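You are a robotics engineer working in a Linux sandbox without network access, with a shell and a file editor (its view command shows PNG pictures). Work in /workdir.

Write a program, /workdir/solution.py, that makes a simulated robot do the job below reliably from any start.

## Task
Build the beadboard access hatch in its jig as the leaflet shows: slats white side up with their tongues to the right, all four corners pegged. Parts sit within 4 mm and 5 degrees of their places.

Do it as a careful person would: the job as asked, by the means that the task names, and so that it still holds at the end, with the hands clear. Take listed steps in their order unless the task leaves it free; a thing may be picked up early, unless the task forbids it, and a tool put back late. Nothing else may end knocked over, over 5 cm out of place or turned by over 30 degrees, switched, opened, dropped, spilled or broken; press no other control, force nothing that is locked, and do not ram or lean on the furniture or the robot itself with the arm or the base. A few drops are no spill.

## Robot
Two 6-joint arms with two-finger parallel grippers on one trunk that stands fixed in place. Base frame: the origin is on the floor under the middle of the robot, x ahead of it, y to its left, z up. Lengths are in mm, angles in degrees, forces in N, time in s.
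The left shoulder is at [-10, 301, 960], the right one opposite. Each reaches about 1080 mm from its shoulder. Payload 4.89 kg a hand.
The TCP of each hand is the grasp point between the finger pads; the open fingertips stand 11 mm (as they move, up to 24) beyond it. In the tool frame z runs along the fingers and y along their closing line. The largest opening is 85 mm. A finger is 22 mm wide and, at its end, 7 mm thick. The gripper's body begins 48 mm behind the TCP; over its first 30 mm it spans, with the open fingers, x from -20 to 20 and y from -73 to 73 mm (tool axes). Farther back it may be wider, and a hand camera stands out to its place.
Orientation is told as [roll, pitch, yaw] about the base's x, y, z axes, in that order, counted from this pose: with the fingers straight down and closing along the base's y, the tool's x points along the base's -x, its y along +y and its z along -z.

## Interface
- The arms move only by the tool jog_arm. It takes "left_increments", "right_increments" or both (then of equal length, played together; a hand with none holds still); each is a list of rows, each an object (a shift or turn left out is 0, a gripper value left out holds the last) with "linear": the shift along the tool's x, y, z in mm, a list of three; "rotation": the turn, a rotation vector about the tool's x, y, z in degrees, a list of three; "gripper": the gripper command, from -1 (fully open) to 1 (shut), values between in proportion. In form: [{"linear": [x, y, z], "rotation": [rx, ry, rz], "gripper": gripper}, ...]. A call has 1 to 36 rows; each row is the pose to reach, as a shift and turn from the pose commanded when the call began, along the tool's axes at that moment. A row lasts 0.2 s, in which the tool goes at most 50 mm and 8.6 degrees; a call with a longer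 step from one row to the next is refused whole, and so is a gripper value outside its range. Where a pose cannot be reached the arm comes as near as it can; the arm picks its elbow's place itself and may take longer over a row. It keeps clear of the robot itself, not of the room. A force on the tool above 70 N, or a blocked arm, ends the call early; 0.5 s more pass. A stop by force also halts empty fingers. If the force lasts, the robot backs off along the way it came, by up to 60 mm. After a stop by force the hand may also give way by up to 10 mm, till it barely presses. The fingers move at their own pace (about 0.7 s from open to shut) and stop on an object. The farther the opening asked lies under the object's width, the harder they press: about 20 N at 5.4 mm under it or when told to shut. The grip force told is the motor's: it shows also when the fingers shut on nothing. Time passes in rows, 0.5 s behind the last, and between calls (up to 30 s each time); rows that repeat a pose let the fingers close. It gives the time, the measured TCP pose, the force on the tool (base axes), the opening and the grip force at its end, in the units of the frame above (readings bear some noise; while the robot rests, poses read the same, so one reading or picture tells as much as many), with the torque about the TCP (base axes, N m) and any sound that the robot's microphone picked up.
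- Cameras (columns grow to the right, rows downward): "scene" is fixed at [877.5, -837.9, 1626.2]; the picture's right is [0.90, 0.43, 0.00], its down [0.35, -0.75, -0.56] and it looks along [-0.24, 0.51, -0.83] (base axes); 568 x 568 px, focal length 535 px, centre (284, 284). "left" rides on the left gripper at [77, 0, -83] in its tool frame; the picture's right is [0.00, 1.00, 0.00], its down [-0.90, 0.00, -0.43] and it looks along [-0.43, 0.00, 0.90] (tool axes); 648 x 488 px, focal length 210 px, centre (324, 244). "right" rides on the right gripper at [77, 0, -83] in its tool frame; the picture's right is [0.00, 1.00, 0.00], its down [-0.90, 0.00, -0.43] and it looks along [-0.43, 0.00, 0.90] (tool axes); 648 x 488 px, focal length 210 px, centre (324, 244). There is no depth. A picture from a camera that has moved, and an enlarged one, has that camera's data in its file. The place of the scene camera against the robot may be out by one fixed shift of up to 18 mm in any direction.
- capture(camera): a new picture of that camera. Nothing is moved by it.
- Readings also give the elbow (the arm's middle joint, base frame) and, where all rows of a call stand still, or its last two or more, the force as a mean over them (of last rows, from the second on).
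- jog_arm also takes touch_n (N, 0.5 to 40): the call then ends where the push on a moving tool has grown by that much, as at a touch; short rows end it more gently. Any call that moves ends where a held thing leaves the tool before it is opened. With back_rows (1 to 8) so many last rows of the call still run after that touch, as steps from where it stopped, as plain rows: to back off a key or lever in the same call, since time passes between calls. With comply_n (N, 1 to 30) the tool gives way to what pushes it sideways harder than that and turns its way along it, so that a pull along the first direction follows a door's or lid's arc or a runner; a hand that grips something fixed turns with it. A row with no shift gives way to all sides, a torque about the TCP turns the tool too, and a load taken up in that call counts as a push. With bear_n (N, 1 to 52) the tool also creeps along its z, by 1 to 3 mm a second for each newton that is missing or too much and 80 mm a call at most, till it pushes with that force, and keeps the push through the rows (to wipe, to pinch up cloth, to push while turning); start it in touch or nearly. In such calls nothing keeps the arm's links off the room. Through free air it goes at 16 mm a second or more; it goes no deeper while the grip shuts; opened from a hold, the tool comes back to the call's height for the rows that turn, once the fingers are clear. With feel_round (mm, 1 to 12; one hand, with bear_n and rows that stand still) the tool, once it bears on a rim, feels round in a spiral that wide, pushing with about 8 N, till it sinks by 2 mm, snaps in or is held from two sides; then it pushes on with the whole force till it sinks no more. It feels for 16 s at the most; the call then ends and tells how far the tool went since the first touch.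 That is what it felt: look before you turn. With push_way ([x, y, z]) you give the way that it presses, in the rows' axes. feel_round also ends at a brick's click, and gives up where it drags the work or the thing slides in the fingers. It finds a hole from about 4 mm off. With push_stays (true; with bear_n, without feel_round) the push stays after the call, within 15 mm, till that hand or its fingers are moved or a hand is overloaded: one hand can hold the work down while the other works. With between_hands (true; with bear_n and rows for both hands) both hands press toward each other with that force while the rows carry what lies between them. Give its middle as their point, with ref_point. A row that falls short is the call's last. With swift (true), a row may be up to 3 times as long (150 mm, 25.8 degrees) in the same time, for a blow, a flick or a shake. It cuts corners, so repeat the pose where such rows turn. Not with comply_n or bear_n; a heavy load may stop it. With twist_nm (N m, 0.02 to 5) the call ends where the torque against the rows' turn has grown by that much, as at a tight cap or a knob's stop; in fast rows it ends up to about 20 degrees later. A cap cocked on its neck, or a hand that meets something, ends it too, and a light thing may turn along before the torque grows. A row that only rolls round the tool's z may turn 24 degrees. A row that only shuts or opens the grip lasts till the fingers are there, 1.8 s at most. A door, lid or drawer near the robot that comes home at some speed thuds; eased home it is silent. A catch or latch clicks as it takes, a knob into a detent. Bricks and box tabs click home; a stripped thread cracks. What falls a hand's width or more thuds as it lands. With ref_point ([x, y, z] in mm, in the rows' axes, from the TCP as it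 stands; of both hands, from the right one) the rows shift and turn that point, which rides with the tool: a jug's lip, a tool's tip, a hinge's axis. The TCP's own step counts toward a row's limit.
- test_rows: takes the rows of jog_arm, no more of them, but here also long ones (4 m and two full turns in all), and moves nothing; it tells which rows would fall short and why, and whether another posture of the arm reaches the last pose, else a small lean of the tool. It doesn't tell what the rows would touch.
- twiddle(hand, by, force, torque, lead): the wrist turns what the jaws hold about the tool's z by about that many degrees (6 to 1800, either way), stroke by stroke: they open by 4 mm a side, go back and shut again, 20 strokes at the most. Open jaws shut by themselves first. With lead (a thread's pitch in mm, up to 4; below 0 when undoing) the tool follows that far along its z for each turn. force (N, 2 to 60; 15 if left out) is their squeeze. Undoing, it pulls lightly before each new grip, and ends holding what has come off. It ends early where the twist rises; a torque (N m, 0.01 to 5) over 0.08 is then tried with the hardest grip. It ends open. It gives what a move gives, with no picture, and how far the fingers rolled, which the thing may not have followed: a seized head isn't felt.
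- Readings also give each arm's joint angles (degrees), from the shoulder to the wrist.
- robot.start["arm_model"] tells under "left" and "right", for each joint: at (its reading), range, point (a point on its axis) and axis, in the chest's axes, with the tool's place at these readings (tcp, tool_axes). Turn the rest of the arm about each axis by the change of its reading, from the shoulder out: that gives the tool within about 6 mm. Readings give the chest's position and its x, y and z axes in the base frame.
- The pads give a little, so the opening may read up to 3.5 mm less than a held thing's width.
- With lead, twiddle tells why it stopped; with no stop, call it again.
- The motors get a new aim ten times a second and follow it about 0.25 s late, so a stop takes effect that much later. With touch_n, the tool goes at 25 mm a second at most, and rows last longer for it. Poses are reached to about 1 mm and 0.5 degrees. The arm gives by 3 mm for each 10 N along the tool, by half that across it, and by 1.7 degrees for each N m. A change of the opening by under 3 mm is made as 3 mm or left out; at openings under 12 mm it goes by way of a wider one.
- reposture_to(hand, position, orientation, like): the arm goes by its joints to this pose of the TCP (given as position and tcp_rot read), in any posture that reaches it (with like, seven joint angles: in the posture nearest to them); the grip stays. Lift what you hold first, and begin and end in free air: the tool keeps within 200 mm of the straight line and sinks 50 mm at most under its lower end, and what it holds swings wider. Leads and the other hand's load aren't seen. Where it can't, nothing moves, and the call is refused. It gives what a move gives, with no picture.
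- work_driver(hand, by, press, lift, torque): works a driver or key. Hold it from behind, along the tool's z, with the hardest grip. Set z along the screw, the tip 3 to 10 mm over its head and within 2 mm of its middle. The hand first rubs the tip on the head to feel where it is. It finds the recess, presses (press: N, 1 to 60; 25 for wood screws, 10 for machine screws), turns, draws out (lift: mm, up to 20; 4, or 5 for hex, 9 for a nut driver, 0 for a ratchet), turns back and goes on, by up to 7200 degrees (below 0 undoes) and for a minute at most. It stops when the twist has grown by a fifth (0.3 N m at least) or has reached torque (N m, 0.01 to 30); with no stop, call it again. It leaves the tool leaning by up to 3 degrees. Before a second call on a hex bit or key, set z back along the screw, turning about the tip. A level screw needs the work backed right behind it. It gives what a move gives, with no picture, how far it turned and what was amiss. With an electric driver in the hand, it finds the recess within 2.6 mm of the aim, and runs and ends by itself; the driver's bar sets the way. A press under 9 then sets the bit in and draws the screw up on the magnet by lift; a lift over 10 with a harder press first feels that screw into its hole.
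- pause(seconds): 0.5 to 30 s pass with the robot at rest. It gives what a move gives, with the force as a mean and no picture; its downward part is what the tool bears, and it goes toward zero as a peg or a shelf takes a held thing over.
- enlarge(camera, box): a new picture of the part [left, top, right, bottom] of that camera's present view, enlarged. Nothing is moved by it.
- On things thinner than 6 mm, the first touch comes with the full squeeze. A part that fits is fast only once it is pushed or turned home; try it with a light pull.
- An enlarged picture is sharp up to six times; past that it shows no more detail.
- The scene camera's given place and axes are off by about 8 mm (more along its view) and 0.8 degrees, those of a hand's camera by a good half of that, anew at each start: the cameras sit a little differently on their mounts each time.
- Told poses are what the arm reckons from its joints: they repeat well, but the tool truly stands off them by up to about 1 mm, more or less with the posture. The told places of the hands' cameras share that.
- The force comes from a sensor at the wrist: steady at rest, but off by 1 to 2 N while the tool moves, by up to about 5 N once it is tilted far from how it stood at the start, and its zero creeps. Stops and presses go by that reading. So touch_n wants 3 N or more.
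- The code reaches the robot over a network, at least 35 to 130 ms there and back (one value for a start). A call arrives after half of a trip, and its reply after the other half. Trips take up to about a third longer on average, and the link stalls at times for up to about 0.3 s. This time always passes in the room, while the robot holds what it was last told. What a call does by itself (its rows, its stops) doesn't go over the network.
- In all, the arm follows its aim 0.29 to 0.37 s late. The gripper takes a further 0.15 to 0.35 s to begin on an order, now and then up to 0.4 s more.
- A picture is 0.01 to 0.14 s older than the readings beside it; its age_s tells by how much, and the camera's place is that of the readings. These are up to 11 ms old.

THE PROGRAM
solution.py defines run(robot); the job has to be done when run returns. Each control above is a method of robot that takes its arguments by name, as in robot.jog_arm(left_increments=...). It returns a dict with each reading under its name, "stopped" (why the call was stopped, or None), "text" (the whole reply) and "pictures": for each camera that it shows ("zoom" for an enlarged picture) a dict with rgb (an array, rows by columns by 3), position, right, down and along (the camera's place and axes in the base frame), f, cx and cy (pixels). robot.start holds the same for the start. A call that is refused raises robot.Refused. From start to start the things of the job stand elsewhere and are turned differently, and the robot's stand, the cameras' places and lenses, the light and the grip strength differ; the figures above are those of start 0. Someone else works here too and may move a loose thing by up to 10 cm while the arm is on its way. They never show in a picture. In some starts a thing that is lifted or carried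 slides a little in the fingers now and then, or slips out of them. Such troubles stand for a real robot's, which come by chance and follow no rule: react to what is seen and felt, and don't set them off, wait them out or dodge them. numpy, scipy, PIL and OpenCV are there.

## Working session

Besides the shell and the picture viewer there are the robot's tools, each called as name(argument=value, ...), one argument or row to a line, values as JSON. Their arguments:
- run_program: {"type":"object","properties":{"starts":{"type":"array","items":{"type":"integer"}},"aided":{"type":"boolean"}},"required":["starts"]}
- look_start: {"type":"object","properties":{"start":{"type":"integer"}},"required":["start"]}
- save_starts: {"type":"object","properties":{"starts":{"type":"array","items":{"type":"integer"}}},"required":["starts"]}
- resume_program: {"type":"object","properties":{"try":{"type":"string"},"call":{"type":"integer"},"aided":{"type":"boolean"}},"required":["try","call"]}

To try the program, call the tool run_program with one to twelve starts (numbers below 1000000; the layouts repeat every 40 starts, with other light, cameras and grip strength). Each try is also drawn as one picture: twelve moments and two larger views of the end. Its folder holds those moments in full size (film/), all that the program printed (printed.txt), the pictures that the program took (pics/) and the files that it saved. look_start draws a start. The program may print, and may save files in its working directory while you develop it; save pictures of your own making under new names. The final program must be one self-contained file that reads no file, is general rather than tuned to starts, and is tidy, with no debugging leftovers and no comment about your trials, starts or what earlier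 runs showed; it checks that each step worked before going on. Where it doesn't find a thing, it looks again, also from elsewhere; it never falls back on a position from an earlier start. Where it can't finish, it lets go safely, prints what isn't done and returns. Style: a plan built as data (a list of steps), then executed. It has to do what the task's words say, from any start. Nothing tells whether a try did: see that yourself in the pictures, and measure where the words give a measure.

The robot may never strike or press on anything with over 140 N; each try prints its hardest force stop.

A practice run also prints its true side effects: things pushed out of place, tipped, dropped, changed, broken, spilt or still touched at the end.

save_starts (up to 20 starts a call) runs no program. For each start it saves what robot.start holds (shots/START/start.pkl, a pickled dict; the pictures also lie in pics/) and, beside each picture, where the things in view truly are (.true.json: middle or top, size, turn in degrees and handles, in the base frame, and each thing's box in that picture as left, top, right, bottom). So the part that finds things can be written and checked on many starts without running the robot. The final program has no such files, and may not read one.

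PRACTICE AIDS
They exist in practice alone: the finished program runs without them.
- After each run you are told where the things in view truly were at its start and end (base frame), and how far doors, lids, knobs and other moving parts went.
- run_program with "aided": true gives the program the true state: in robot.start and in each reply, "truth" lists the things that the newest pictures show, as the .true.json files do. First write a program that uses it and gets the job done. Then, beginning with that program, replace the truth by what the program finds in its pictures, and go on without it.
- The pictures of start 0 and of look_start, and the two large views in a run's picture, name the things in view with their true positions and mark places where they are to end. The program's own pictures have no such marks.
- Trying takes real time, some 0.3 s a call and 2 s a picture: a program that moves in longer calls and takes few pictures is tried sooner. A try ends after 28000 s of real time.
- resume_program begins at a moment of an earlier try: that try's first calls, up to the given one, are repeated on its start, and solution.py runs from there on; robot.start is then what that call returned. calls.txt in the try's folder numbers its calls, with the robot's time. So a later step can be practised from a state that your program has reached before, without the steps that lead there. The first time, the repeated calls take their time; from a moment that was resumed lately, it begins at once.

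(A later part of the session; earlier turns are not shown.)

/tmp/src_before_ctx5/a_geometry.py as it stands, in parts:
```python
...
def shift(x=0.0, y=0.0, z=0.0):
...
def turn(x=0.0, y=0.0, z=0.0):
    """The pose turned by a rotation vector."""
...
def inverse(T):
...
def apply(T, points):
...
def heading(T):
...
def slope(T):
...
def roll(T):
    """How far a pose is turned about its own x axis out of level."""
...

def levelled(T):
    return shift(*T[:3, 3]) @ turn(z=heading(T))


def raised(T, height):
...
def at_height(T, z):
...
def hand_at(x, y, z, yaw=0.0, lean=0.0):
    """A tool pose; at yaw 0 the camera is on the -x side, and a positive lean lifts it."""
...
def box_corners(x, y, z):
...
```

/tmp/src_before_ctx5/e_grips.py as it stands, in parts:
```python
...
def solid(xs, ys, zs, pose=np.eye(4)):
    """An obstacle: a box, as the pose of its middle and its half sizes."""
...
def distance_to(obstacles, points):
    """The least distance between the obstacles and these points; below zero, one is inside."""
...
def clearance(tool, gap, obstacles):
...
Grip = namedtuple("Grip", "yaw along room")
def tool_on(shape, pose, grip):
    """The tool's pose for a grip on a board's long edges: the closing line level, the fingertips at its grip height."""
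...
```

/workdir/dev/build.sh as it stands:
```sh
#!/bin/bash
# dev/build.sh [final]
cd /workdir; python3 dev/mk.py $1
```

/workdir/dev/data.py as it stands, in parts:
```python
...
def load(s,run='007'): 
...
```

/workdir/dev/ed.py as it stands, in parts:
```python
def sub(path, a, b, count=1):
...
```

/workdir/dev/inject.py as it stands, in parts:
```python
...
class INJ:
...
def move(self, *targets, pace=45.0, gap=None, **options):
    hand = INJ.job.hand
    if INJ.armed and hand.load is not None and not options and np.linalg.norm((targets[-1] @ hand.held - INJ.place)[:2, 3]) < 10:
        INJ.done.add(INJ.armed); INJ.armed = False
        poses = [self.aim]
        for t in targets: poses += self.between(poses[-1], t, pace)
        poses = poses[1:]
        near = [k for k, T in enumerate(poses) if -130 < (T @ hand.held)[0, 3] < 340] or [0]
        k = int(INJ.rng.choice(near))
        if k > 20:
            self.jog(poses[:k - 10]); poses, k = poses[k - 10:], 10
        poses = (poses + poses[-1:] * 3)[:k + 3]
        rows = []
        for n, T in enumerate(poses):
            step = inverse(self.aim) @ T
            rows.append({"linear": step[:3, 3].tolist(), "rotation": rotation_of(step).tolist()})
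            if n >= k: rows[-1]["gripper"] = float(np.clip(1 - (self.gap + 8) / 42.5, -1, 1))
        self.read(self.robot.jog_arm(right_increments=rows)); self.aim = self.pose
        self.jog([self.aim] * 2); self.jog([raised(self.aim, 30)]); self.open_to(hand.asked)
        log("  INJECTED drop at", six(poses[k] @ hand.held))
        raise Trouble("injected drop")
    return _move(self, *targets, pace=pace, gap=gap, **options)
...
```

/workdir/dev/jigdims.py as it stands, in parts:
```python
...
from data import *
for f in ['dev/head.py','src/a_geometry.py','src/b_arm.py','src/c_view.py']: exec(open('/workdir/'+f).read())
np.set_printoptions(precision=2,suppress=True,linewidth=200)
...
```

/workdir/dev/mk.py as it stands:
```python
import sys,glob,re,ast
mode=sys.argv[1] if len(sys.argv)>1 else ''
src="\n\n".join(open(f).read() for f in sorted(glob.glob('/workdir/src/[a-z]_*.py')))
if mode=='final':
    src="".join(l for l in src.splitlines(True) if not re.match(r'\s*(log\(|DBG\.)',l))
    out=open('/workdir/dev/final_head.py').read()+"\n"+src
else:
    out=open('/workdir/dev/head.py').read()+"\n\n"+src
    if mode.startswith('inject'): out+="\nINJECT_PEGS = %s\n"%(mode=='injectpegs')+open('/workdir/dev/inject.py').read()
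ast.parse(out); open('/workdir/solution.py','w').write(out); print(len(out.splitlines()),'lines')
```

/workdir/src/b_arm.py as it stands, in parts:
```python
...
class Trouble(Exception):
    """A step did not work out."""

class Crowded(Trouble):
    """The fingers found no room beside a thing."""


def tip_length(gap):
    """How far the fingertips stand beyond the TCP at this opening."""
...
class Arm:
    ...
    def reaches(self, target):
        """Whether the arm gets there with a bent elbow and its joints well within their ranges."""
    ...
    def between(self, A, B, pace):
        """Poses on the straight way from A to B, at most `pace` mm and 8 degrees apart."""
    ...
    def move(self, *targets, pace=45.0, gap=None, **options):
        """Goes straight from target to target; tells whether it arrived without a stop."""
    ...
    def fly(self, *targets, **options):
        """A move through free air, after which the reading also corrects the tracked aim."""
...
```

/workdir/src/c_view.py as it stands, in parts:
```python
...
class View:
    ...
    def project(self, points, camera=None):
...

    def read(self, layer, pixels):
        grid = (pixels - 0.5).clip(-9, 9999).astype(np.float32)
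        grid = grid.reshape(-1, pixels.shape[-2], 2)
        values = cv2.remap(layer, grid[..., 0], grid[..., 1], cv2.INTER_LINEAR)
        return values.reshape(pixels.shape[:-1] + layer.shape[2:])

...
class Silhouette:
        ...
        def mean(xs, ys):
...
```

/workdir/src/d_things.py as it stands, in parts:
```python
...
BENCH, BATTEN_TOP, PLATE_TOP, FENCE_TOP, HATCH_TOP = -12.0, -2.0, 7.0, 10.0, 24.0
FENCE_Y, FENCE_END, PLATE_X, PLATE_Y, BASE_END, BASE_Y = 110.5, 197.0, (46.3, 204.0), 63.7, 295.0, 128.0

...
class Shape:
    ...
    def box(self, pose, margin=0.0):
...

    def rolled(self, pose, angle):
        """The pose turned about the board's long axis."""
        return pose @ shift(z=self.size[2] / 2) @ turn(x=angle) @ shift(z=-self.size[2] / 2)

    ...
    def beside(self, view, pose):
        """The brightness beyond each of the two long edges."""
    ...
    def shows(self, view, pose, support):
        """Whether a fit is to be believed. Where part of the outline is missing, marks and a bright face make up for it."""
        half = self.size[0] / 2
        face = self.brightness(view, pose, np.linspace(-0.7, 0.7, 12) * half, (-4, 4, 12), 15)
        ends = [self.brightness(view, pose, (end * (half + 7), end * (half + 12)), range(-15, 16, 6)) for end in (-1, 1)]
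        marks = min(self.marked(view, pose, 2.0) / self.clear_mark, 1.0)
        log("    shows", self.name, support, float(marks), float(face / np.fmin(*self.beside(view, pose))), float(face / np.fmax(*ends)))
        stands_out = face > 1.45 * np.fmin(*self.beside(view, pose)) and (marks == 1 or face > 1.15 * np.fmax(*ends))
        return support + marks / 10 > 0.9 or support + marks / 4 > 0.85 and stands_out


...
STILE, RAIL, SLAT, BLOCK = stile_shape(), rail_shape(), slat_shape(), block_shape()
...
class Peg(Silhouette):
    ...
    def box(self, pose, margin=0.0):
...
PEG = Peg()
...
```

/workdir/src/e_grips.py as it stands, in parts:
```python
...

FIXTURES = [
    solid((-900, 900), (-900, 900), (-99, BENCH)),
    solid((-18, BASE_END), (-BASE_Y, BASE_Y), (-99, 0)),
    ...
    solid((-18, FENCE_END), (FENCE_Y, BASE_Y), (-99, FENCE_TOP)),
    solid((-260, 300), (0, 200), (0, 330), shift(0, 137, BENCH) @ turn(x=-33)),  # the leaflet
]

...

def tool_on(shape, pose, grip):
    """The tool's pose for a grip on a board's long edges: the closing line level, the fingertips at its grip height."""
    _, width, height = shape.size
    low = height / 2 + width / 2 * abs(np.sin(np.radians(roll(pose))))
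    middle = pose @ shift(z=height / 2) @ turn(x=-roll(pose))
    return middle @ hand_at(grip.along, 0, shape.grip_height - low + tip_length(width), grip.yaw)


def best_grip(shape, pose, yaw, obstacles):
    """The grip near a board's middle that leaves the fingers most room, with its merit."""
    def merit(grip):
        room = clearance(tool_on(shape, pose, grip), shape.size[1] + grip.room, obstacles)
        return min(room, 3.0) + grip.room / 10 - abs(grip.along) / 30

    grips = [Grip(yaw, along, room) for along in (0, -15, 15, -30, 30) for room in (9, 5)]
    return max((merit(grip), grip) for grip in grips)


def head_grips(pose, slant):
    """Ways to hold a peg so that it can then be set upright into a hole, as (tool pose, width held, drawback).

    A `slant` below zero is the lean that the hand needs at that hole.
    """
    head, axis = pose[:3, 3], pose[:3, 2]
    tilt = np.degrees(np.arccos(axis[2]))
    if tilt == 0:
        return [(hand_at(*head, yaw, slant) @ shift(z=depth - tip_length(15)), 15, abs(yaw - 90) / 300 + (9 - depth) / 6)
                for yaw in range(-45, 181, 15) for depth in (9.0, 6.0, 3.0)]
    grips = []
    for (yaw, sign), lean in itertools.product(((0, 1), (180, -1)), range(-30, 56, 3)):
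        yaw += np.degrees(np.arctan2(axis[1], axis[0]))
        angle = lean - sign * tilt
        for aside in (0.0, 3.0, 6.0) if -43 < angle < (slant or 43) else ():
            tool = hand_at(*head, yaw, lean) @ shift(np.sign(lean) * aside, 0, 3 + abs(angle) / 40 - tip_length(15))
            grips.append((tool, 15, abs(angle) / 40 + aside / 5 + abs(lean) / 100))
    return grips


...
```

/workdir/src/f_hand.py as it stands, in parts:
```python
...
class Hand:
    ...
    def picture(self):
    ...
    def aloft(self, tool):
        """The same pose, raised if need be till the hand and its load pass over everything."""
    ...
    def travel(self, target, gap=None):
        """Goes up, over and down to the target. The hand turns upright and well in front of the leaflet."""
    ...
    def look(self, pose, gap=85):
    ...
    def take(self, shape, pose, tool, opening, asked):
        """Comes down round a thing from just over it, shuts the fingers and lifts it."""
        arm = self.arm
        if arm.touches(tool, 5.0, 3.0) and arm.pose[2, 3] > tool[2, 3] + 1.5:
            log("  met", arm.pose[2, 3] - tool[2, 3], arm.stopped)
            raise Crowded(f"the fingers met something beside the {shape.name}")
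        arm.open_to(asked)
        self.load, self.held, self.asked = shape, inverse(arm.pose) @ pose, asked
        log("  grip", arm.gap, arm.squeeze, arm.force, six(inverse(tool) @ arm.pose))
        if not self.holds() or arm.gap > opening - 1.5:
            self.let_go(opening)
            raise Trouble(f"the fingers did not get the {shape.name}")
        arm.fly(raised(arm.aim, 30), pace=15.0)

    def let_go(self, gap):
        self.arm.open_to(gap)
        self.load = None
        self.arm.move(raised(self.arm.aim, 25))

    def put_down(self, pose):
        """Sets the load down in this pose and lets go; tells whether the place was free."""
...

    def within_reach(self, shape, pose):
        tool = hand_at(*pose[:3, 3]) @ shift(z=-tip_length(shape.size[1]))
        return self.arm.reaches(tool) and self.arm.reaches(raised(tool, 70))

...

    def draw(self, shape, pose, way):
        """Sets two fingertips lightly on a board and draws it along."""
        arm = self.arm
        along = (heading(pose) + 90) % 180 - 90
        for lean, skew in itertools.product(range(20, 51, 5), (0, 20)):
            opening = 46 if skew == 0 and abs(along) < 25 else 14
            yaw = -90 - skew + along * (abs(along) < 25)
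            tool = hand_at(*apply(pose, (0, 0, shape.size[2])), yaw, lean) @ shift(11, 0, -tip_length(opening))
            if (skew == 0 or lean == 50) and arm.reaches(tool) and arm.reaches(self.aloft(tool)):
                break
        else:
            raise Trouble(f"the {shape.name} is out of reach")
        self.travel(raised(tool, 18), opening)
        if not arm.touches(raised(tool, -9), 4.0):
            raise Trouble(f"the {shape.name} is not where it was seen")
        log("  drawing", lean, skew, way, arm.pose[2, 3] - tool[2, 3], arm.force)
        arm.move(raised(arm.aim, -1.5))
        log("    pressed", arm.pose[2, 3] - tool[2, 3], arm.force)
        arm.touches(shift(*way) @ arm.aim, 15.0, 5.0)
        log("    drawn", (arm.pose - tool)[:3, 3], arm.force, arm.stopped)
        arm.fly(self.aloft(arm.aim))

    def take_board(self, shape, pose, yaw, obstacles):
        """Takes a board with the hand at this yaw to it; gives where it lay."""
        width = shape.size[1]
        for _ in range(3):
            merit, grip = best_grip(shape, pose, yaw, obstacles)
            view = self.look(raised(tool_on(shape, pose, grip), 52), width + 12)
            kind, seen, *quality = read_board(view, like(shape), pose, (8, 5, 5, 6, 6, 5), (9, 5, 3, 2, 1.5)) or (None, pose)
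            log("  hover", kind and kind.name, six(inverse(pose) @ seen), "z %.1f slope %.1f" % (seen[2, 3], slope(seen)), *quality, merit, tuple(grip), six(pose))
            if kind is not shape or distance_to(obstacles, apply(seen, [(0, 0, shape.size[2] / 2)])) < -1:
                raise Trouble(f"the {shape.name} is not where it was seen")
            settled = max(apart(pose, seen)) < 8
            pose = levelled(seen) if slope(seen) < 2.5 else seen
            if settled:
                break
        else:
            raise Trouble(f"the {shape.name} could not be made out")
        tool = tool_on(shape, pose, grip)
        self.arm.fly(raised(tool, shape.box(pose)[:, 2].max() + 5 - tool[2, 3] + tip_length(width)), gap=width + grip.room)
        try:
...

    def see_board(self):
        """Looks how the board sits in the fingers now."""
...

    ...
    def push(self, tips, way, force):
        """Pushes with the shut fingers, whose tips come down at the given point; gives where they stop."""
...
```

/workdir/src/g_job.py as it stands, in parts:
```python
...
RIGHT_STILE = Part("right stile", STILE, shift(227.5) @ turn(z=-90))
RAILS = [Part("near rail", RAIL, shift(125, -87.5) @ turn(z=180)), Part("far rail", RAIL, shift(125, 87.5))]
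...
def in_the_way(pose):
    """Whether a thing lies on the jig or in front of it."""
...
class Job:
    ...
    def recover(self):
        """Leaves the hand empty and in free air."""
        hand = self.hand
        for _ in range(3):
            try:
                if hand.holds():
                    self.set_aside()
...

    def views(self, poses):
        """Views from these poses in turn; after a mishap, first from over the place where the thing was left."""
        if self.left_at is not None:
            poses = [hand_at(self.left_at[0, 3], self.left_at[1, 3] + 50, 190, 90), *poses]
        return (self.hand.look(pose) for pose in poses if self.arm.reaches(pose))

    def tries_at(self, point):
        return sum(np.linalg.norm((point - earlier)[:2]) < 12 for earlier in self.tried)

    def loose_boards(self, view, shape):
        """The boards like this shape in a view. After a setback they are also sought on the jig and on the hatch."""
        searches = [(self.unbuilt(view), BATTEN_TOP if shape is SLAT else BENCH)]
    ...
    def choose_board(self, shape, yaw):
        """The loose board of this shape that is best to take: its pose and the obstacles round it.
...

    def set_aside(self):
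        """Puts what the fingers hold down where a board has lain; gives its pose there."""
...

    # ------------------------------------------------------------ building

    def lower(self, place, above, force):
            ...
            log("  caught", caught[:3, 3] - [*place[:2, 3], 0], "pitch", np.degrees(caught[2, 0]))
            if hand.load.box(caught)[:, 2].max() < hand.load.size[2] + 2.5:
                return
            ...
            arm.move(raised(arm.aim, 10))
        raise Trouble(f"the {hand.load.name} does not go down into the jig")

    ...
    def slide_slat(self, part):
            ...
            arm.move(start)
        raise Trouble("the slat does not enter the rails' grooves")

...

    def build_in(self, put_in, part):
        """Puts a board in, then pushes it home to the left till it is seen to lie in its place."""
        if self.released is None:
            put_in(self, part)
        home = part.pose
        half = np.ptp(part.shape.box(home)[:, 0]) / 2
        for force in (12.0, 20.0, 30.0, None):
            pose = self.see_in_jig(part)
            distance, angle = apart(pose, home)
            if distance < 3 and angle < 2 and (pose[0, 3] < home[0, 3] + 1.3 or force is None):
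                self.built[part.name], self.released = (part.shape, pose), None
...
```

```bash
cd /workdir/dev; cat > e_tmp.py <<'EOF'
from ed import *
# weak readings must lie wholly in the picture
sub('c_view.py', '''    def read(self, layer, pixels):''', '''    def frames(self, points):
        """Whether all these points lie within the picture."""
        pixels = self.project(points)
        return bool(((pixels > 0) & (pixels < self.clear.shape[::-1])).all())

    def read(self, layer, pixels):''')
sub('d_things.py', '''        return support + marks / 10 > 0.9 or support + marks / 4 > 0.85 and stands_out
''', '''        likely = support + marks / 10 > 0.9 or support + marks / 4 > 0.85 and stands_out
        return support > 0.9 or likely and view.frames(self.box(pose, -6.0))
''')
sub('d_things.py', '''    def rolled(self, pose, angle):''', '''    def width(self, pose):
        """Its width between the fingers: a board that stands on edge is held by its faces."""
        return self.size[2 if on_edge(pose) else 1]

    def rolled(self, pose, angle):''')
sub('a_geometry.py', '''def levelled(T):''', '''def on_edge(T):
    return abs(T[2, 1]) > 0.85


def levelled(T):''')
sub('b_arm.py', '''class Crowded(Trouble):
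    """The fingers found no room beside a thing."""
''', '''class Missed(Trouble):
    """The fingers did not get hold of a thing."""


class Jammed(Trouble):
    """The jig did not take a board."""
''')
between('e_grips.py', 'def tool_on(', 'def head_grips', '''def tool_on(shape, pose, grip):
    """The tool's pose for a grip across a board: the closing line level, the fingertips at its grip height."""
    _, width, height = shape.size
    tips = shape.grip_height - height / 2 - width / 2 * abs(np.sin(np.radians(roll(pose))))
    middle = pose @ shift(z=height / 2) @ turn(x=-roll(pose))
    return middle @ hand_at(grip.along, 0, (9.0 if on_edge(pose) else tips) + tip_length(shape.width(pose)), grip.yaw)


def best_grip(shape, pose, yaw, obstacles):
    """The grip near a board's middle that leaves the fingers most room, with its merit."""
    def merit(grip):
        room = clearance(tool_on(shape, pose, grip), shape.width(pose) + grip.room, obstacles)
        return min(room, 3.0) + grip.room / 10 - abs(grip.along) / 30

    grips = [Grip(yaw, along, room) for along in (0, -15, 15, -30, 30) for room in (9, 5)]
    return max((merit(grip), grip) for grip in grips)


def way_clear(view, shape, pose, obstacles):
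    """The way to draw a board aside: off what it leans on, away from other things and from the bench's edge."""
    def merit(side, brightness):
        xs = np.linspace(-0.5, 0.5, 9) * shape.size[0]
        ahead = apply(at_height(levelled(pose), shape.middle(pose)[2]), box_corners(xs, side * np.arange(30, 55, 12), (0,)))
        hindered = distance_to(obstacles, ahead) < 0 or ahead[:, 1].mean() < BENCH_EDGE
        return -5 * hindered - side * roll(pose) / 10 - np.nan_to_num(brightness) / 100

    return 24 * max(zip((-1, 1), shape.beside(view, pose)), key=lambda option: merit(*option))[0] * pose[:2, 1]


''')
sub('d_things.py', '''FENCE_Y, FENCE_END,''', '''BENCH_EDGE = -232.0
FENCE_Y, FENCE_END,''')
sub('f_hand.py', 'raise Crowded(f"the fingers met', 'raise Missed(f"the fingers met')
sub('f_hand.py', 'raise Trouble(f"the fingers did not get', 'raise Missed(f"the fingers did not get')
sub('f_hand.py', '''        self.arm.move(raised(self.arm.aim, 25))''', '''        self.arm.move(self.arm.aim @ shift(z=-25))''')
between('f_hand.py', '    def within_reach(', '    def draw(', '''    def gets_at(self, shape, pose, yaw):
        """Whether the arm reaches a board with the hand at this yaw to it."""
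        tools = (tool_on(shape, pose, Grip(yaw, along, 0)) for along in (-15, 15))
        return all(self.arm.reaches(raised(tool, height)) for tool in tools for height in (0, 60))

    def within_reach(self, shape, pose):
        return self.gets_at(shape, pose, 0) or self.gets_at(shape, pose, 180)

    def draw_nearer(self, shape, pose):
        """Draws a board that is too far off to grip toward the bench's front."""
        way = next((way for way in range(20, 240, 20) if self.within_reach(shape, shift(y=15 - way) @ pose)), 120)
        self.draw(shape, pose, (0, -way))

''')
sub('f_hand.py', '''        width = shape.size[1]
        for _ in range(3):
            merit, grip = best_grip(shape, pose, yaw, obstacles)
            view = self.look(raised(tool_on(shape, pose, grip), 52), width + 12)''', '''        for _ in range(3):
            merit, grip = best_grip(shape, pose, yaw, obstacles)
            view = self.look(raised(tool_on(shape, pose, grip), 52), shape.size[1] + 12)''')
sub('f_hand.py', "distance_to(obstacles, apply(seen, [(0, 0, shape.size[2] / 2)])) < -1", "distance_to(obstacles, shape.middle(seen)[None]) < -1")
between('f_hand.py', '        tool = tool_on(shape, pose, grip)\n', '    def see_board', '''        tool, width = tool_on(shape, pose, grip), shape.width(pose)
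        self.arm.fly(raised(tool, shape.box(pose)[:, 2].max() + 5 - tool[2, 3] + tip_length(width)), gap=width + grip.room)
        try:
            self.take(shape, pose, tool, width + grip.room, width - 12)
        except Missed:
            self.arm.fly(self.aloft(self.arm.aim))
            self.draw(shape, pose, way_clear(view, shape, pose, obstacles))
            raise
        return pose

''')
between('g_job.py', '    def views(', '    def tries_at', '''    def views(self, poses):
        """Views from these poses, or from as near as the arm gets; after a mishap, first of where the thing was left."""
        if self.left_at is not None:
            x, y = self.left_at[:2, 3]
            poses = [hand_at(x, y + 50, 190, 90), hand_at(x + 50, y, 190), *poses]
        for pose in poses:
            near = [T for T in (shift(y=-back) @ pose for back in (0, 40, 80)) if self.arm.reaches(T)]
            if near:
                yield self.hand.look(near[0])

''')
between('g_job.py', '    def set_aside(', '    # ------------------------------------------------------------ building', '''    def lying_at(self, place):
        """The poses in which the load may be let go so that it comes to lie at this place, the best first."""
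        hand = self.hand
        if hand.load is PEG:  # as nearly lying as may be, with its head toward the robot
            attitudes = [hand_at(0, 0, 0, yaw, lean) @ hand.held for lean in range(0, 46, 15) for yaw in (90, -90, 0, 180)]
            attitudes.sort(key=lambda T: round(T[1, 2] - T[2, 2] / 8, 1))
            poses = [shift(*(place - T)[:3, 3]) @ T for T in attitudes[:1]]
        elif on_edge(hand.carried):  # tipped so far that it falls flat
            poses = [place @ shift(y=12 * side) @ hand.load.rolled(np.eye(4), roll(hand.carried) + 42 * side) for side in (1, -1)]
        else:
            poses = [place @ turn(x=roll(hand.carried))]
        return [raised(pose, place[2, 3] - hand.load.box(pose)[:, 2].min()) for pose in poses]

    def set_aside(self):
        """Puts what the fingers hold down where a board has lain; gives its pose there."""
        hand, shape = self.hand, self.hand.load
        places = [pose for kind, pose in self.vacated[::-1] if kind is not SLAT or shape is SLAT]
        if shape is PEG:
            places.sort(key=lambda place: place[1, 3])
        for place in places + [shift(260) @ turn(z=90)] * (RIGHT_STILE.name not in self.built):
            place = place @ turn(z=180 * (abs(heading(inverse(place) @ hand.carried)) > 90))
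            for pose in self.lying_at(place):
                tool = pose @ inverse(hand.held)
                if clearance(tool, 24, [LEAFLET]) > 0 and self.arm.reaches(hand.aloft(tool)) and hand.put_down(pose):
                    self.left_at = pose
                    return pose if shape is PEG else place
        raise Trouble(f"there is no room to put the {shape.name} down")

    def fetch(self, shape, yaw):
        """Takes a loose board with the hand at this yaw to it. One that lies awkwardly is first laid down elsewhere."""
        hand = self.hand
        for _ in range(5):
            pose, obstacles = self.choose_board(shape, yaw)
            if not hand.within_reach(shape, pose):
                hand.draw_nearer(shape, pose)
                self.left_at = None
                continue
            direct = hand.gets_at(shape, pose, yaw)
            self.tried.append(pose[:3, 3])
            pose = hand.take_board(shape, pose, yaw if direct else yaw + 180, obstacles)
            self.tried.pop()
            self.left_at = None
            if slope(pose) < 2.5 and pose[2, 3] < BATTEN_TOP + 2 and not in_the_way(pose):
                self.vacated.append((shape, pose))
            if direct and abs(roll(pose)) < 6:
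                return
            self.set_aside()
        raise Trouble(f"the {shape.name} cannot be taken as it lies")

    def bring(self, part, place, yaw):
        """Fetches a board for this part and holds it over a place, with the hand at this yaw."""
        hand = self.hand
        self.fetch(part.shape, round(yaw - heading(place)) % 360)
        hand.see_board()
        hand.travel(at_height(place, 33) @ inverse(hand.held))
        hand.see_board()

''')
sub('e_grips.py', '''FIXTURES = [
''', '''LEAFLET = solid((-260, 300), (0, 200), (0, 330), shift(0, 137, BENCH) @ turn(x=-33))
FIXTURES = [
''')
sub('e_grips.py', '''    solid((-260, 300), (0, 200), (0, 330), shift(0, 137, BENCH) @ turn(x=-33)),  # the leaflet
''', '''    LEAFLET,
''')
sub('g_job.py', '''            if hand.load.box(caught)[:, 2].max() < hand.load.size[2] + 2.5:''', '''            if hand.load.box(caught)[:, 2].max() < hand.load.size[2] + 2.5 or arm.pose[2, 3] < tip_length(arm.gap) + 1:''')
sub('g_job.py', 'raise Trouble(f"the {hand.load.name} does not go down', 'raise Jammed(f"the {hand.load.name} does not go down')
sub('g_job.py', 'raise Trouble("the slat does not enter', 'raise Jammed("the slat does not enter')
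sub('g_job.py', '''        if self.released is None:
            put_in(self, part)
''', '''        if self.released is None:
            try:
                put_in(self, part)
            except Jammed:
                self.recover()
                self.square_up()
                raise
''')
sub('g_job.py', '''    def build_in(self''', '''    def square_up(self):
        """Pushes the rails that are built in back against their fences and into the left stile."""
        for side in (np.sign(rail.pose[1, 3]) for rail in RAILS if rail.name in self.built):
            self.hand.push((221, 48 * side, PLATE_TOP + 1.5), (0, 22 * side, 0), 8.0)
            self.hand.push((252, 90 * side, PLATE_TOP + 1.5), (-20, 0, 0), 12.0)

    def build_in(self''')
EOF
python3 e_tmp.py; grep -n "Crowded" ../src/*.py; grep -n "heading" ../src/a_geometry.py
```

```text
42:def heading(T):
60:    return shift(*T[:3, 3]) @ turn(z=heading(T))
```

```bash
cd /workdir/dev; python3 - <<'EOF'
from ed import *
sub('g_job.py', '''            if slope(pose) < 2.5 and pose[2, 3] < BATTEN_TOP + 2 and not in_the_way(pose):
                self.vacated.append((shape, pose))
            if direct and abs(roll(pose)) < 6:
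                return
''', '''            if direct and abs(roll(pose)) < 6:
                if slope(pose) < 2.5 and pose[2, 3] < BATTEN_TOP + 2 and not in_the_way(pose):
                    self.vacated.append((shape, pose))
                return
''')
s=open('inject.py').read()
s=s.replace('''        poses = (poses + poses[-1:] * 3)[:k + 3]
''','''        poses = (poses + poses[-1:] * 3)[:k + 3]
        if INJECT_EDGE and hand.load in (STILE, RAIL) and INJ.rng.random() < 0.5:
            here = self.aim @ hand.held
            for a in (62, -62):
                T = at_height(hand.load.rolled(here, a) , 8) @ inverse(hand.held)
                if clearance(T, 45, FIXTURES) > 3 and self.reaches(T):
                    poses = self.between(self.aim, T, 30); k = len(poses) + 1; poses += poses[-1:] * 4
                    poses += [T @ shift(z=-20)]
                    break
''')
open('inject.py','w').write(s)
s=open('mk.py').read()
s=s.replace('''"\\nINJECT_PEGS = %s\\n"%(mode=='injectpegs')''','''"\\nINJECT_PEGS = %s\\nINJECT_EDGE = %s\\n"%(mode=='injectpegs',mode=='injectedge')''')
open('mk.py','w').write(s)
EOF
./build.sh injectedge; cd ..; python3 -c "import solution"; cd dev; (export OMP_NUM_THREADS=1 OPENBLAS_NUM_THREADS=1; nice python3 t_drop.py 018 > /tmp/t_drop.txt 2>&1 &)
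```

```text
1821 lines
```

run_program(
  starts=[18,19,20,22,23,24,28,2],
  aided=true,
)

```text
start 18: the program ran to its end; ended at 896 s after 179 calls; force stops 0; side effects: none; picture: runs/019_start18/film.png
truly, at the start (base frame, mm): grooved stile middle [491.0, -69.0, 752.0], turned -136.0 degrees; tenoned rail middle [543.0, 113.0, 752.0], turned -48.0 degrees; grooved stile middle [557.0, 0.0, 752.0], turned 45.0 degrees; tenoned rail middle [647.0, 145.0, 752.0], turned -59.0 degrees; beadboard slat middle [872.0, -423.0, 754.0], turned 50.0 degrees; button peg middle [680.0, -212.0, 757.0], turned -148.0 degrees; beadboard slat middle [967.0, -412.0, 755.0], turned 45.0 degrees; button peg middle [611.0, -267.0, 757.0], turned -148.0 degrees; beadboard slat middle [1021.0, -358.0, 755.0], turned 45.0 degrees; button peg middle [756.0, -329.0, 757.0], turned -53.0 degrees; beadboard slat middle [1076.0, -303.0, 755.0], turned 45.0 degrees; button peg middle [716.0, -239.0, 757.0], turned 124.0 degrees; leaflet middle [877.0, 162.0, 873.0], turned -46.0 degrees
truly, at the end (base frame, mm): grooved stile middle [719.0, -55.0, 764.0], turned -45.0 degrees; tenoned rail middle [616.0, 74.0, 752.0], turned -51.0 degrees; grooved stile middle [557.0, 0.0, 752.0], turned 45.0 degrees; tenoned rail middle [628.0, 134.0, 752.0], turned -48.0 degrees; beadboard slat middle [872.0, -423.0, 754.0], turned 50.0 degrees; button peg middle [680.0, -212.0, 757.0], turned -148.0 degrees; beadboard slat middle [967.0, -412.0, 755.0], turned 45.0 degrees; button peg middle [611.0, -267.0, 757.0], turned -148.0 degrees; beadboard slat middle [1021.0, -358.0, 755.0], turned 45.0 degrees; button peg middle [756.0, -329.0, 757.0], turned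 -53.0 degrees; beadboard slat middle [1076.0, -303.0, 755.0], turned 45.0 degrees; button peg middle [716.0, -239.0, 757.0], turned 124.0 degrees; leaflet middle [877.0, 162.0, 873.0], turned -46.0 degrees
Trouble with 'lay the left stile into the jig': injected drop
Trouble with 'slide the near rail into the left stile': the fingers met something beside the rail
Trouble with 'slide the near rail into the left stile': the fingers met something beside the rail
Trouble with 'slide the near rail into the left stile': the rail is out of reach
Trouble with 'slide the near rail into the left stile': the rail is out of reach
Trouble with 'slide the near rail into the left stile': the rail is out of reach
Trouble with 'slide the near rail into the left stile': the rail is out of reach
Trouble with 'slide the near rail into the left stile': the rail is out of reach
Trouble with 'slide the near rail into the left stile': the rail is out of reach
Not done: slide the near rail into the left stile; slide the far rail into the left stile; slide the first slat into the grooves; slide the second slat into the grooves; slide the third slat into the grooves; slide the fourth slat into the grooves; slide the right stile onto the tenons

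start 19: the program ran to its end; ended at 1681 s after 736 calls; force stops 0; side effects: none; picture: runs/019_start19/film.png
truly, at the start (base frame, mm): grooved stile middle [476.0, -144.0, 752.0], turned 51.0 degrees; tenoned rail middle [536.0, 41.0, 752.0], turned -45.0 degrees; grooved stile middle [445.0, 24.0, 752.0], turned -144.0 degrees; tenoned rail middle [629.0, 131.0, 752.0], turned 151.0 degrees; beadboard slat middle [877.0, -502.0, 755.0], turned 45.0 degrees; button peg middle [580.0, -292.0, 757.0], turned -75.0 degrees; beadboard slat middle [931.0, -447.0, 755.0], turned 45.0 degrees; button peg middle [626.0, -238.0, 757.0], turned -55.0 degrees; beadboard slat middle [986.0, -393.0, 755.0], turned 45.0 degrees; button peg middle [696.0, -290.0, 757.0], turned 23.0 degrees; beadboard slat middle [1037.0, -342.0, 755.0], turned 46.0 degrees; button peg middle [735.0, -422.0, 757.0], turned -109.0 degrees; leaflet middle [878.0, 115.0, 873.0], turned -45.0 degrees
truly, at the end (base frame, mm): grooved stile middle [271.0, -116.0, 752.0], turned 43.0 degrees; tenoned rail middle [412.0, -115.0, 752.0], turned 39.0 degrees; grooved stile middle [442.0, 22.0, 752.0], turned -144.0 degrees; tenoned rail middle [292.0, 16.0, 752.0], turned -140.0 degrees; beadboard slat middle [301.0, -91.0, 752.0], turned 42.0 degrees; button peg middle [580.0, -292.0, 757.0], turned -75.0 degrees; beadboard slat middle [334.0, -64.0, 752.0], turned 43.0 degrees; button peg middle [626.0, -238.0, 757.0], turned -55.0 degrees; beadboard slat middle [368.0, -36.0, 752.0], turned 43.0 degrees; button peg middle [696.0, -290.0, 757.0], turned 23.0 degrees; beadboard slat middle [403.0, -5.0, 752.0], turned 40.0 degrees; button peg middle [735.0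, -422.0, 757.0], turned -109.0 degrees; leaflet middle [878.0, 115.0, 873.0], turned -45.0 degrees; finished sample shelf middle [1209.0, -261.0, 792.0], turned 135.0 degrees; short top rail middle [1188.0, 120.0, 747.0], turned 135.0 degrees; short top rail middle [1147.0, 161.0, 747.0], turned 135.0 degrees
Trouble with 'lay the left stile into the jig': injected drop
Trouble with 'slide the near rail into the left stile': the rail is not where it was seen
Trouble with 'slide the near rail into the left stile': injected drop
Trouble with 'slide the far rail into the left stile': injected drop
Trouble with 'slide the first slat into the grooves': injected drop
Trouble with 'slide the second slat into the grooves': injected drop
Trouble with 'slide the third slat into the grooves': injected drop
Trouble with 'slide the third slat into the grooves': the slat does not go down into the jig
Trouble with 'slide the fourth slat into the grooves': injected drop
Trouble with 'slide the right stile onto the tenons': injected drop
Trouble with 'slide the right stile onto the tenons': the stile is not where it was seen
Trouble with 'slide the right stile onto the tenons': the right stile is not seen in the jig
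Trouble with 'slide the right stile onto the tenons': the hand was stopped on its way: stopped in row 4 (right hand): the held thing left the tool; the commanded pose is now the measured one
Trouble with 'slide the right stile onto the tenons': the stile does not go down into the jig
Trouble with 'slide the right stile onto the tenons': the stile does not go down into the jig
Trouble with 'slide the right stile onto the tenons': the stile does not go down into the jig
Trouble with 'slide the right stile onto the tenons': the stile does not go down into the jig
Not done: slide the right stile onto the tenons

start 20: the program ran to its end; ended at 813 s after 370 calls; force stops 0; side effects: none; picture: runs/019_start20/film.png
truly, at the start (base frame, mm): grooved stile middle [499.0, -140.0, 752.0], turned 52.0 degrees; tenoned rail middle [529.0, 49.0, 752.0], turned -42.0 degrees; grooved stile middle [482.0, 1.0, 752.0], turned 45.0 degrees; tenoned rail middle [541.0, 153.0, 752.0], turned 131.0 degrees; beadboard slat middle [877.0, -502.0, 755.0], turned 45.0 degrees; button peg middle [675.0, -276.0, 757.0], turned -79.0 degrees; beadboard slat middle [931.0, -447.0, 755.0], turned 45.0 degrees; button peg middle [621.0, -273.0, 762.0], turned -45.0 degrees; beadboard slat middle [986.0, -393.0, 755.0], turned 45.0 degrees; button peg middle [784.0, -423.0, 757.0], turned -31.0 degrees; beadboard slat middle [1040.0, -338.0, 755.0], turned 45.0 degrees; button peg middle [816.0, -392.0, 757.0], turned 119.0 degrees; leaflet middle [875.0, 103.0, 873.0], turned -46.0 degrees
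truly, at the end (base frame, mm): grooved stile middle [684.0, -90.0, 764.0], turned -45.0 degrees; tenoned rail middle [694.0, -224.0, 764.0], turned -45.0 degrees; grooved stile middle [829.0, -235.0, 764.0], turned 135.0 degrees; tenoned rail middle [818.0, -100.0, 764.0], turned 135.0 degrees; beadboard slat middle [711.0, -117.0, 764.0], turned -45.0 degrees; button peg middle [675.0, -276.0, 757.0], turned -79.0 degrees; beadboard slat middle [741.0, -146.0, 764.0], turned -45.0 degrees; button peg middle [621.0, -273.0, 762.0], turned -45.0 degrees; beadboard slat middle [772.0, -176.0, 764.0], turned -45.0 degrees; button peg middle [771.0, -434.0, 746.0], turned -49.0 degrees; beadboard slat middle [802.0, -207.0, 764.0], turned -45.0 degrees; button peg middle [779.0, -409.0, 746.0], turned -111.0 degrees; leaflet middle [875.0, 103.0, 873.0], turned -46.0 degrees; finished sample shelf middle [1209.0, -261.0, 792.0], turned 135.0 degrees
Trouble with 'lay the left stile into the jig': injected drop
Trouble with 'slide the near rail into the left stile': injected drop
Trouble with 'slide the far rail into the left stile': injected drop
Trouble with 'slide the first slat into the grooves': injected drop
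Trouble with 'slide the first slat into the grooves': the hand was stopped on its way: stopped in row 11 (right hand): the held thing left the tool; the commanded pose is now the measured one
Trouble with 'slide the second slat into the grooves': injected drop
Trouble with 'slide the third slat into the grooves': injected drop
Trouble with 'slide the fourth slat into the grooves': injected drop
Trouble with 'slide the right stile onto the tenons': injected drop

start 22: the program ran to its end; ended at 1599 s after 504 calls; force stops 0; side effects: bp peg3 on the floor; picture: runs/019_start22/film.png
truly, at the start (base frame, mm): grooved stile middle [463.0, -63.0, 752.0], turned 45.0 degrees; tenoned rail middle [580.0, 65.0, 752.0], turned -51.0 degrees; grooved stile middle [494.0, 36.0, 752.0], turned 49.0 degrees; tenoned rail middle [669.0, 107.0, 752.0], turned -56.0 degrees; beadboard slat middle [866.0, -432.0, 754.0], turned 40.0 degrees; button peg middle [653.0, -192.0, 757.0], turned 61.0 degrees; beadboard slat middle [967.0, -412.0, 755.0], turned 45.0 degrees; button peg middle [771.0, -304.0, 757.0], turned 45.0 degrees; beadboard slat middle [1021.0, -357.0, 755.0], turned 45.0 degrees; button peg middle [748.0, -356.0, 757.0], turned 172.0 degrees; beadboard slat middle [1062.0, -231.0, 754.0], turned 36.0 degrees; button peg middle [808.0, -340.0, 757.0], turned -80.0 degrees; leaflet middle [909.0, 114.0, 873.0], turned -42.0 degrees
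truly, at the end (base frame, mm): grooved stile middle [657.0, 103.0, 763.0], turned 35.0 degrees; tenoned rail middle [730.0, -189.0, 764.0], turned -45.0 degrees; grooved stile middle [720.0, -54.0, 764.0], turned -45.0 degrees; tenoned rail middle [854.0, -65.0, 764.0], turned 135.0 degrees; beadboard slat middle [746.0, -81.0, 764.0], turned -45.0 degrees; button peg middle [653.0, -192.0, 757.0], turned 61.0 degrees; beadboard slat middle [775.0, -112.0, 764.0], turned -45.0 degrees; button peg middle [763.0, -294.0, 746.0], turned 71.0 degrees; beadboard slat middle [806.0, -141.0, 764.0], turned -45.0 degrees; button peg middle [379.0, -871.0, 6.0], turned 169.0 degrees; beadboard slat middle [836.0, -171.0, 764.0], turned -45.0 degrees; button peg middle [793.0, -318.0, 746.0], turned 13.0 degrees; leaflet middle [909.0, 114.0, 873.0], turned -42.0 degrees; finished sample shelf middle [1245.0, -226.0, 792.0], turned 135.0 degrees
Trouble with 'lay the left stile into the jig': injected drop
Trouble with 'lay the left stile into the jig': the stile is not where it was seen
Trouble with 'slide the near rail into the left stile': injected drop
Trouble with 'slide the far rail into the left stile': injected drop
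Trouble with 'slide the first slat into the grooves': injected drop
Trouble with 'slide the first slat into the grooves': the fingers met something beside the slat
Trouble with 'slide the first slat into the grooves': the fingers met something beside the slat
Trouble with 'slide the first slat into the grooves': the fingers met something beside the slat
Trouble with 'slide the second slat into the grooves': injected drop
Trouble with 'slide the third slat into the grooves': injected drop
Trouble with 'slide the fourth slat into the grooves': injected drop
Trouble with 'slide the right stile onto the tenons': the stile is not where it was seen
Trouble with 'slide the right stile onto the tenons': the stile is not where it was seen
Trouble with 'slide the right stile onto the tenons': the stile is not where it was seen
Trouble with 'slide the right stile onto the tenons': the stile is not where it was seen
Trouble with 'slide the right stile onto the tenons': the stile is not where it was seen
Trouble with 'slide the right stile onto the tenons': the stile is not where it was seen
Trouble with 'slide the right stile onto the tenons': the hand was stopped on its way: stopped in row 8 (right hand): the held thing left the tool; the commanded pose is now the measured one
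Trouble with 'slide the right stile onto the tenons': the stile is not where it was seen
Not done: slide the right stile onto the tenons

start 23: the program ran to its end; ended at 1131 s after 516 calls; force stops 0; side effects: none; picture: runs/019_start23/film.png
truly, at the start (base frame, mm): grooved stile middle [489.0, -63.0, 752.0], turned 46.0 degrees; tenoned rail middle [542.0, 118.0, 752.0], turned -43.0 degrees; grooved stile middle [507.0, 46.0, 752.0], turned 43.0 degrees; tenoned rail middle [601.0, 166.0, 752.0], turned -44.0 degrees; beadboard slat middle [912.0, -466.0, 755.0], turned 45.0 degrees; button peg middle [569.0, -229.0, 757.0], turned -117.0 degrees; beadboard slat middle [967.0, -412.0, 755.0], turned 45.0 degrees; button peg middle [689.0, -214.0, 757.0], turned 145.0 degrees; beadboard slat middle [1021.0, -357.0, 755.0], turned 45.0 degrees; button peg middle [810.0, -381.0, 757.0], turned -175.0 degrees; beadboard slat middle [1076.0, -303.0, 755.0], turned 45.0 degrees; button peg middle [618.0, -267.0, 757.0], turned -178.0 degrees; leaflet middle [915.0, 111.0, 873.0], turned -39.0 degrees
truly, at the end (base frame, mm): grooved stile middle [719.0, -55.0, 764.0], turned -45.0 degrees; tenoned rail middle [730.0, -189.0, 764.0], turned -45.0 degrees; grooved stile middle [864.0, -199.0, 764.0], turned 135.0 degrees; tenoned rail middle [854.0, -65.0, 764.0], turned -45.0 degrees; beadboard slat middle [746.0, -82.0, 764.0], turned -45.0 degrees; button peg middle [569.0, -229.0, 757.0], turned -117.0 degrees; beadboard slat middle [776.0, -111.0, 764.0], turned -45.0 degrees; button peg middle [689.0, -214.0, 757.0], turned 145.0 degrees; beadboard slat middle [807.0, -141.0, 764.0], turned -45.0 degrees; button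 peg middle [810.0, -381.0, 757.0], turned -175.0 degrees; beadboard slat middle [837.0, -171.0, 764.0], turned -45.0 degrees; button peg middle [618.0, -267.0, 757.0], turned -178.0 degrees; leaflet middle [915.0, 111.0, 873.0], turned -39.0 degrees; finished sample shelf middle [1245.0, -226.0, 792.0], turned 135.0 degrees
Trouble with 'lay the left stile into the jig': injected drop
Trouble with 'slide the near rail into the left stile': the rail is not in the fingers as it should be
Trouble with 'slide the near rail into the left stile': injected drop
Trouble with 'slide the far rail into the left stile': injected drop
Trouble with 'slide the first slat into the grooves': injected drop
Trouble with 'slide the second slat into the grooves': injected drop
Trouble with 'slide the third slat into the grooves': injected drop
Trouble with 'slide the third slat into the grooves': the slat does not go down into the jig
Trouble with 'slide the fourth slat into the grooves': injected drop
Trouble with 'slide the fourth slat into the grooves': the slat is not where it was seen
Trouble with 'slide the right stile onto the tenons': injected drop

start 24: the program ran to its end; ended at 1592 s after 538 calls; force stops 0; side effects: none; picture: runs/019_start24/film.png
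truly, at the start (base frame, mm): grooved stile middle [459.0, -119.0, 752.0], turned 51.0 degrees; tenoned rail middle [545.0, 45.0, 752.0], turned -47.0 degrees; grooved stile middle [508.0, -43.0, 752.0], turned 36.0 degrees; tenoned rail middle [606.0, 99.0, 752.0], turned -47.0 degrees; beadboard slat middle [823.0, -479.0, 755.0], turned 44.0 degrees; button peg middle [595.0, -305.0, 757.0], turned 23.0 degrees; beadboard slat middle [931.0, -447.0, 755.0], turned 45.0 degrees; button peg middle [628.0, -333.0, 757.0], turned 98.0 degrees; beadboard slat middle [986.0, -393.0, 755.0], turned 45.0 degrees; button peg middle [829.0, -375.0, 757.0], turned 0.0 degrees; beadboard slat middle [1040.0, -338.0, 755.0], turned 45.0 degrees; button peg middle [705.0, -301.0, 757.0], turned 106.0 degrees; leaflet middle [871.0, 119.0, 873.0], turned -36.0 degrees
truly, at the end (base frame, mm): grooved stile middle [684.0, -90.0, 764.0], turned -45.0 degrees; tenoned rail middle [694.0, -224.0, 764.0], turned -45.0 degrees; grooved stile middle [829.0, -235.0, 764.0], turned 135.0 degrees; tenoned rail middle [818.0, -101.0, 764.0], turned 135.0 degrees; beadboard slat middle [710.0, -117.0, 764.0], turned -45.0 degrees; button peg middle [595.0, -305.0, 757.0], turned 23.0 degrees; beadboard slat middle [741.0, -147.0, 764.0], turned -45.0 degrees; button peg middle [628.0, -333.0, 757.0], turned 98.0 degrees; beadboard slat middle [771.0, -177.0, 764.0], turned -45.0 degrees; button peg middle [821.0, -388.0, 746.0], turned -42.0 degrees; beadboard slat middle [802.0, -207.0, 764.0], turned -45.0 degrees; button peg middle [705.0, -301.0, 757.0], turned 106.0 degrees; leaflet middle [871.0, 119.0, 873.0], turned -36.0 degrees; finished sample shelf middle [1209.0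, -261.0, 792.0], turned 135.0 degrees
Trouble with 'lay the left stile into the jig': injected drop
Trouble with 'slide the near rail into the left stile': injected drop
Trouble with 'slide the far rail into the left stile': injected drop
Trouble with 'slide the first slat into the grooves': injected drop
Trouble with 'slide the first slat into the grooves': the slat does not enter the rails' grooves
Trouble with 'slide the second slat into the grooves': injected drop
Trouble with 'slide the third slat into the grooves': injected drop
Trouble with 'slide the fourth slat into the grooves': injected drop
Trouble with 'slide the right stile onto the tenons': injected drop
Trouble with 'slide the right stile onto the tenons': no loose stile was found
Trouble with 'slide the right stile onto the tenons': the stile is not where it was seen
Trouble with 'slide the right stile onto the tenons': no loose stile was found
Trouble with 'slide the right stile onto the tenons': the stile is not where it was seen

start 28: the program ran to its end; ended at 967 s after 387 calls; force stops 0; side effects: none; picture: runs/019_start28/film.png
truly, at the start (base frame, mm): grooved stile middle [417.0, -72.0, 752.0], turned 37.0 degrees; tenoned rail middle [599.0, 44.0, 752.0], turned -42.0 degrees; grooved stile middle [459.0, 15.0, 752.0], turned 42.0 degrees; tenoned rail middle [594.0, 164.0, 752.0], turned 136.0 degrees; beadboard slat middle [821.0, -475.0, 754.0], turned 45.0 degrees; button peg middle [552.0, -140.0, 757.0], turned 118.0 degrees; beadboard slat middle [931.0, -447.0, 755.0], turned 45.0 degrees; button peg middle [662.0, -269.0, 757.0], turned -74.0 degrees; beadboard slat middle [986.0, -393.0, 755.0], turned 45.0 degrees; button peg middle [836.0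, -370.0, 757.0], turned 108.0 degrees; beadboard slat middle [1040.0, -338.0, 755.0], turned 45.0 degrees; button peg middle [707.0, -377.0, 757.0], turned -78.0 degrees; leaflet middle [887.0, 112.0, 873.0], turned -53.0 degrees
truly, at the end (base frame, mm): grooved stile middle [684.0, -90.0, 764.0], turned -45.0 degrees; tenoned rail middle [694.0, -224.0, 764.0], turned -45.0 degrees; grooved stile middle [829.0, -235.0, 764.0], turned 135.0 degrees; tenoned rail middle [818.0, -101.0, 764.0], turned 135.0 degrees; beadboard slat middle [711.0, -117.0, 764.0], turned -45.0 degrees; button peg middle [546.0, -130.0, 746.0], turned 92.0 degrees; beadboard slat middle [741.0, -147.0, 764.0], turned -45.0 degrees; button peg middle [662.0, -269.0, 757.0], turned -74.0 degrees; beadboard slat middle [771.0, -177.0, 764.0], turned -45.0 degrees; button peg middle [747.0, -456.0, 746.0], turned 38.0 degrees; beadboard slat middle [801.0, -207.0, 764.0], turned -45.0 degrees; button peg middle [707.0, -377.0, 757.0], turned -78.0 degrees; leaflet middle [887.0, 112.0, 873.0], turned -53.0 degrees; finished sample shelf middle [1209.0, -261.0, 792.0], turned 135.0 degrees
Trouble with 'lay the left stile into the jig': injected drop
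Trouble with 'slide the near rail into the left stile': injected drop
Trouble with 'slide the far rail into the left stile': injected drop
Trouble with 'slide the first slat into the grooves': injected drop
Trouble with 'slide the second slat into the grooves': injected drop
Trouble with 'slide the third slat into the grooves': the slat is not where it was seen
Trouble with 'slide the third slat into the grooves': injected drop
Trouble with 'slide the fourth slat into the grooves': the slat is not where it was seen
Trouble with 'slide the fourth slat into the grooves': the slat is not where it was seen
Trouble with 'slide the fourth slat into the grooves': the slat is not where it was seen
Trouble with 'slide the fourth slat into the grooves': injected drop
Trouble with 'slide the right stile onto the tenons': the stile is not where it was seen
Trouble with 'slide the right stile onto the tenons': injected drop

start 2: the program ran to its end; ended at 822 s after 363 calls; force stops 0; side effects: none; picture: runs/019_start2/film.png
truly, at the start (base frame, mm): grooved stile middle [407.0, -55.0, 752.0], turned 42.0 degrees; tenoned rail middle [565.0, 37.0, 752.0], turned -44.0 degrees; grooved stile middle [481.0, -14.0, 752.0], turned 45.0 degrees; tenoned rail middle [590.0, 136.0, 752.0], turned 143.0 degrees; beadboard slat middle [783.0, -458.0, 751.0], turned 38.0 degrees; button peg middle [595.0, -247.0, 762.0], turned -45.0 degrees; beadboard slat middle [931.0, -447.0, 755.0], turned 45.0 degrees; button peg middle [634.0, -255.0, 757.0], turned 71.0 degrees; beadboard slat middle [986.0, -393.0, 755.0], turned 45.0 degrees; button peg middle [537.0, -253.0, 757.0], turned 14.0 degrees; beadboard slat middle [1077.0, -303.0, 751.0], turned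 44.0 degrees; button peg middle [583.0, -297.0, 757.0], turned -33.0 degrees; leaflet middle [865.0, 75.0, 873.0], turned -45.0 degrees
truly, at the end (base frame, mm): grooved stile middle [684.0, -90.0, 764.0], turned -45.0 degrees; tenoned rail middle [695.0, -224.0, 764.0], turned -45.0 degrees; grooved stile middle [829.0, -234.0, 764.0], turned 135.0 degrees; tenoned rail middle [818.0, -100.0, 764.0], turned 135.0 degrees; beadboard slat middle [711.0, -117.0, 764.0], turned -45.0 degrees; button peg middle [595.0, -247.0, 762.0], turned -45.0 degrees; beadboard slat middle [741.0, -146.0, 764.0], turned -45.0 degrees; button peg middle [634.0, -255.0, 757.0], turned 71.0 degrees; beadboard slat middle [771.0, -176.0, 764.0], turned -45.0 degrees; button peg middle [537.0, -253.0, 757.0], turned 14.0 degrees; beadboard slat middle [801.0, -206.0, 764.0], turned -45.0 degrees; button peg middle [583.0, -297.0, 757.0], turned -33.0 degrees; leaflet middle [865.0, 75.0, 873.0], turned -45.0 degrees; finished sample shelf middle [1209.0, -261.0, 792.0], turned 135.0 degrees
Trouble with 'lay the left stile into the jig': injected drop
Trouble with 'slide the near rail into the left stile': injected drop
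Trouble with 'slide the far rail into the left stile': injected drop
Trouble with 'slide the first slat into the grooves': injected drop
Trouble with 'slide the second slat into the grooves': injected drop
Trouble with 'slide the third slat into the grooves': injected drop
Trouble with 'slide the fourth slat into the grooves': injected drop
Trouble with 'slide the right stile onto the tenons': injected drop
```

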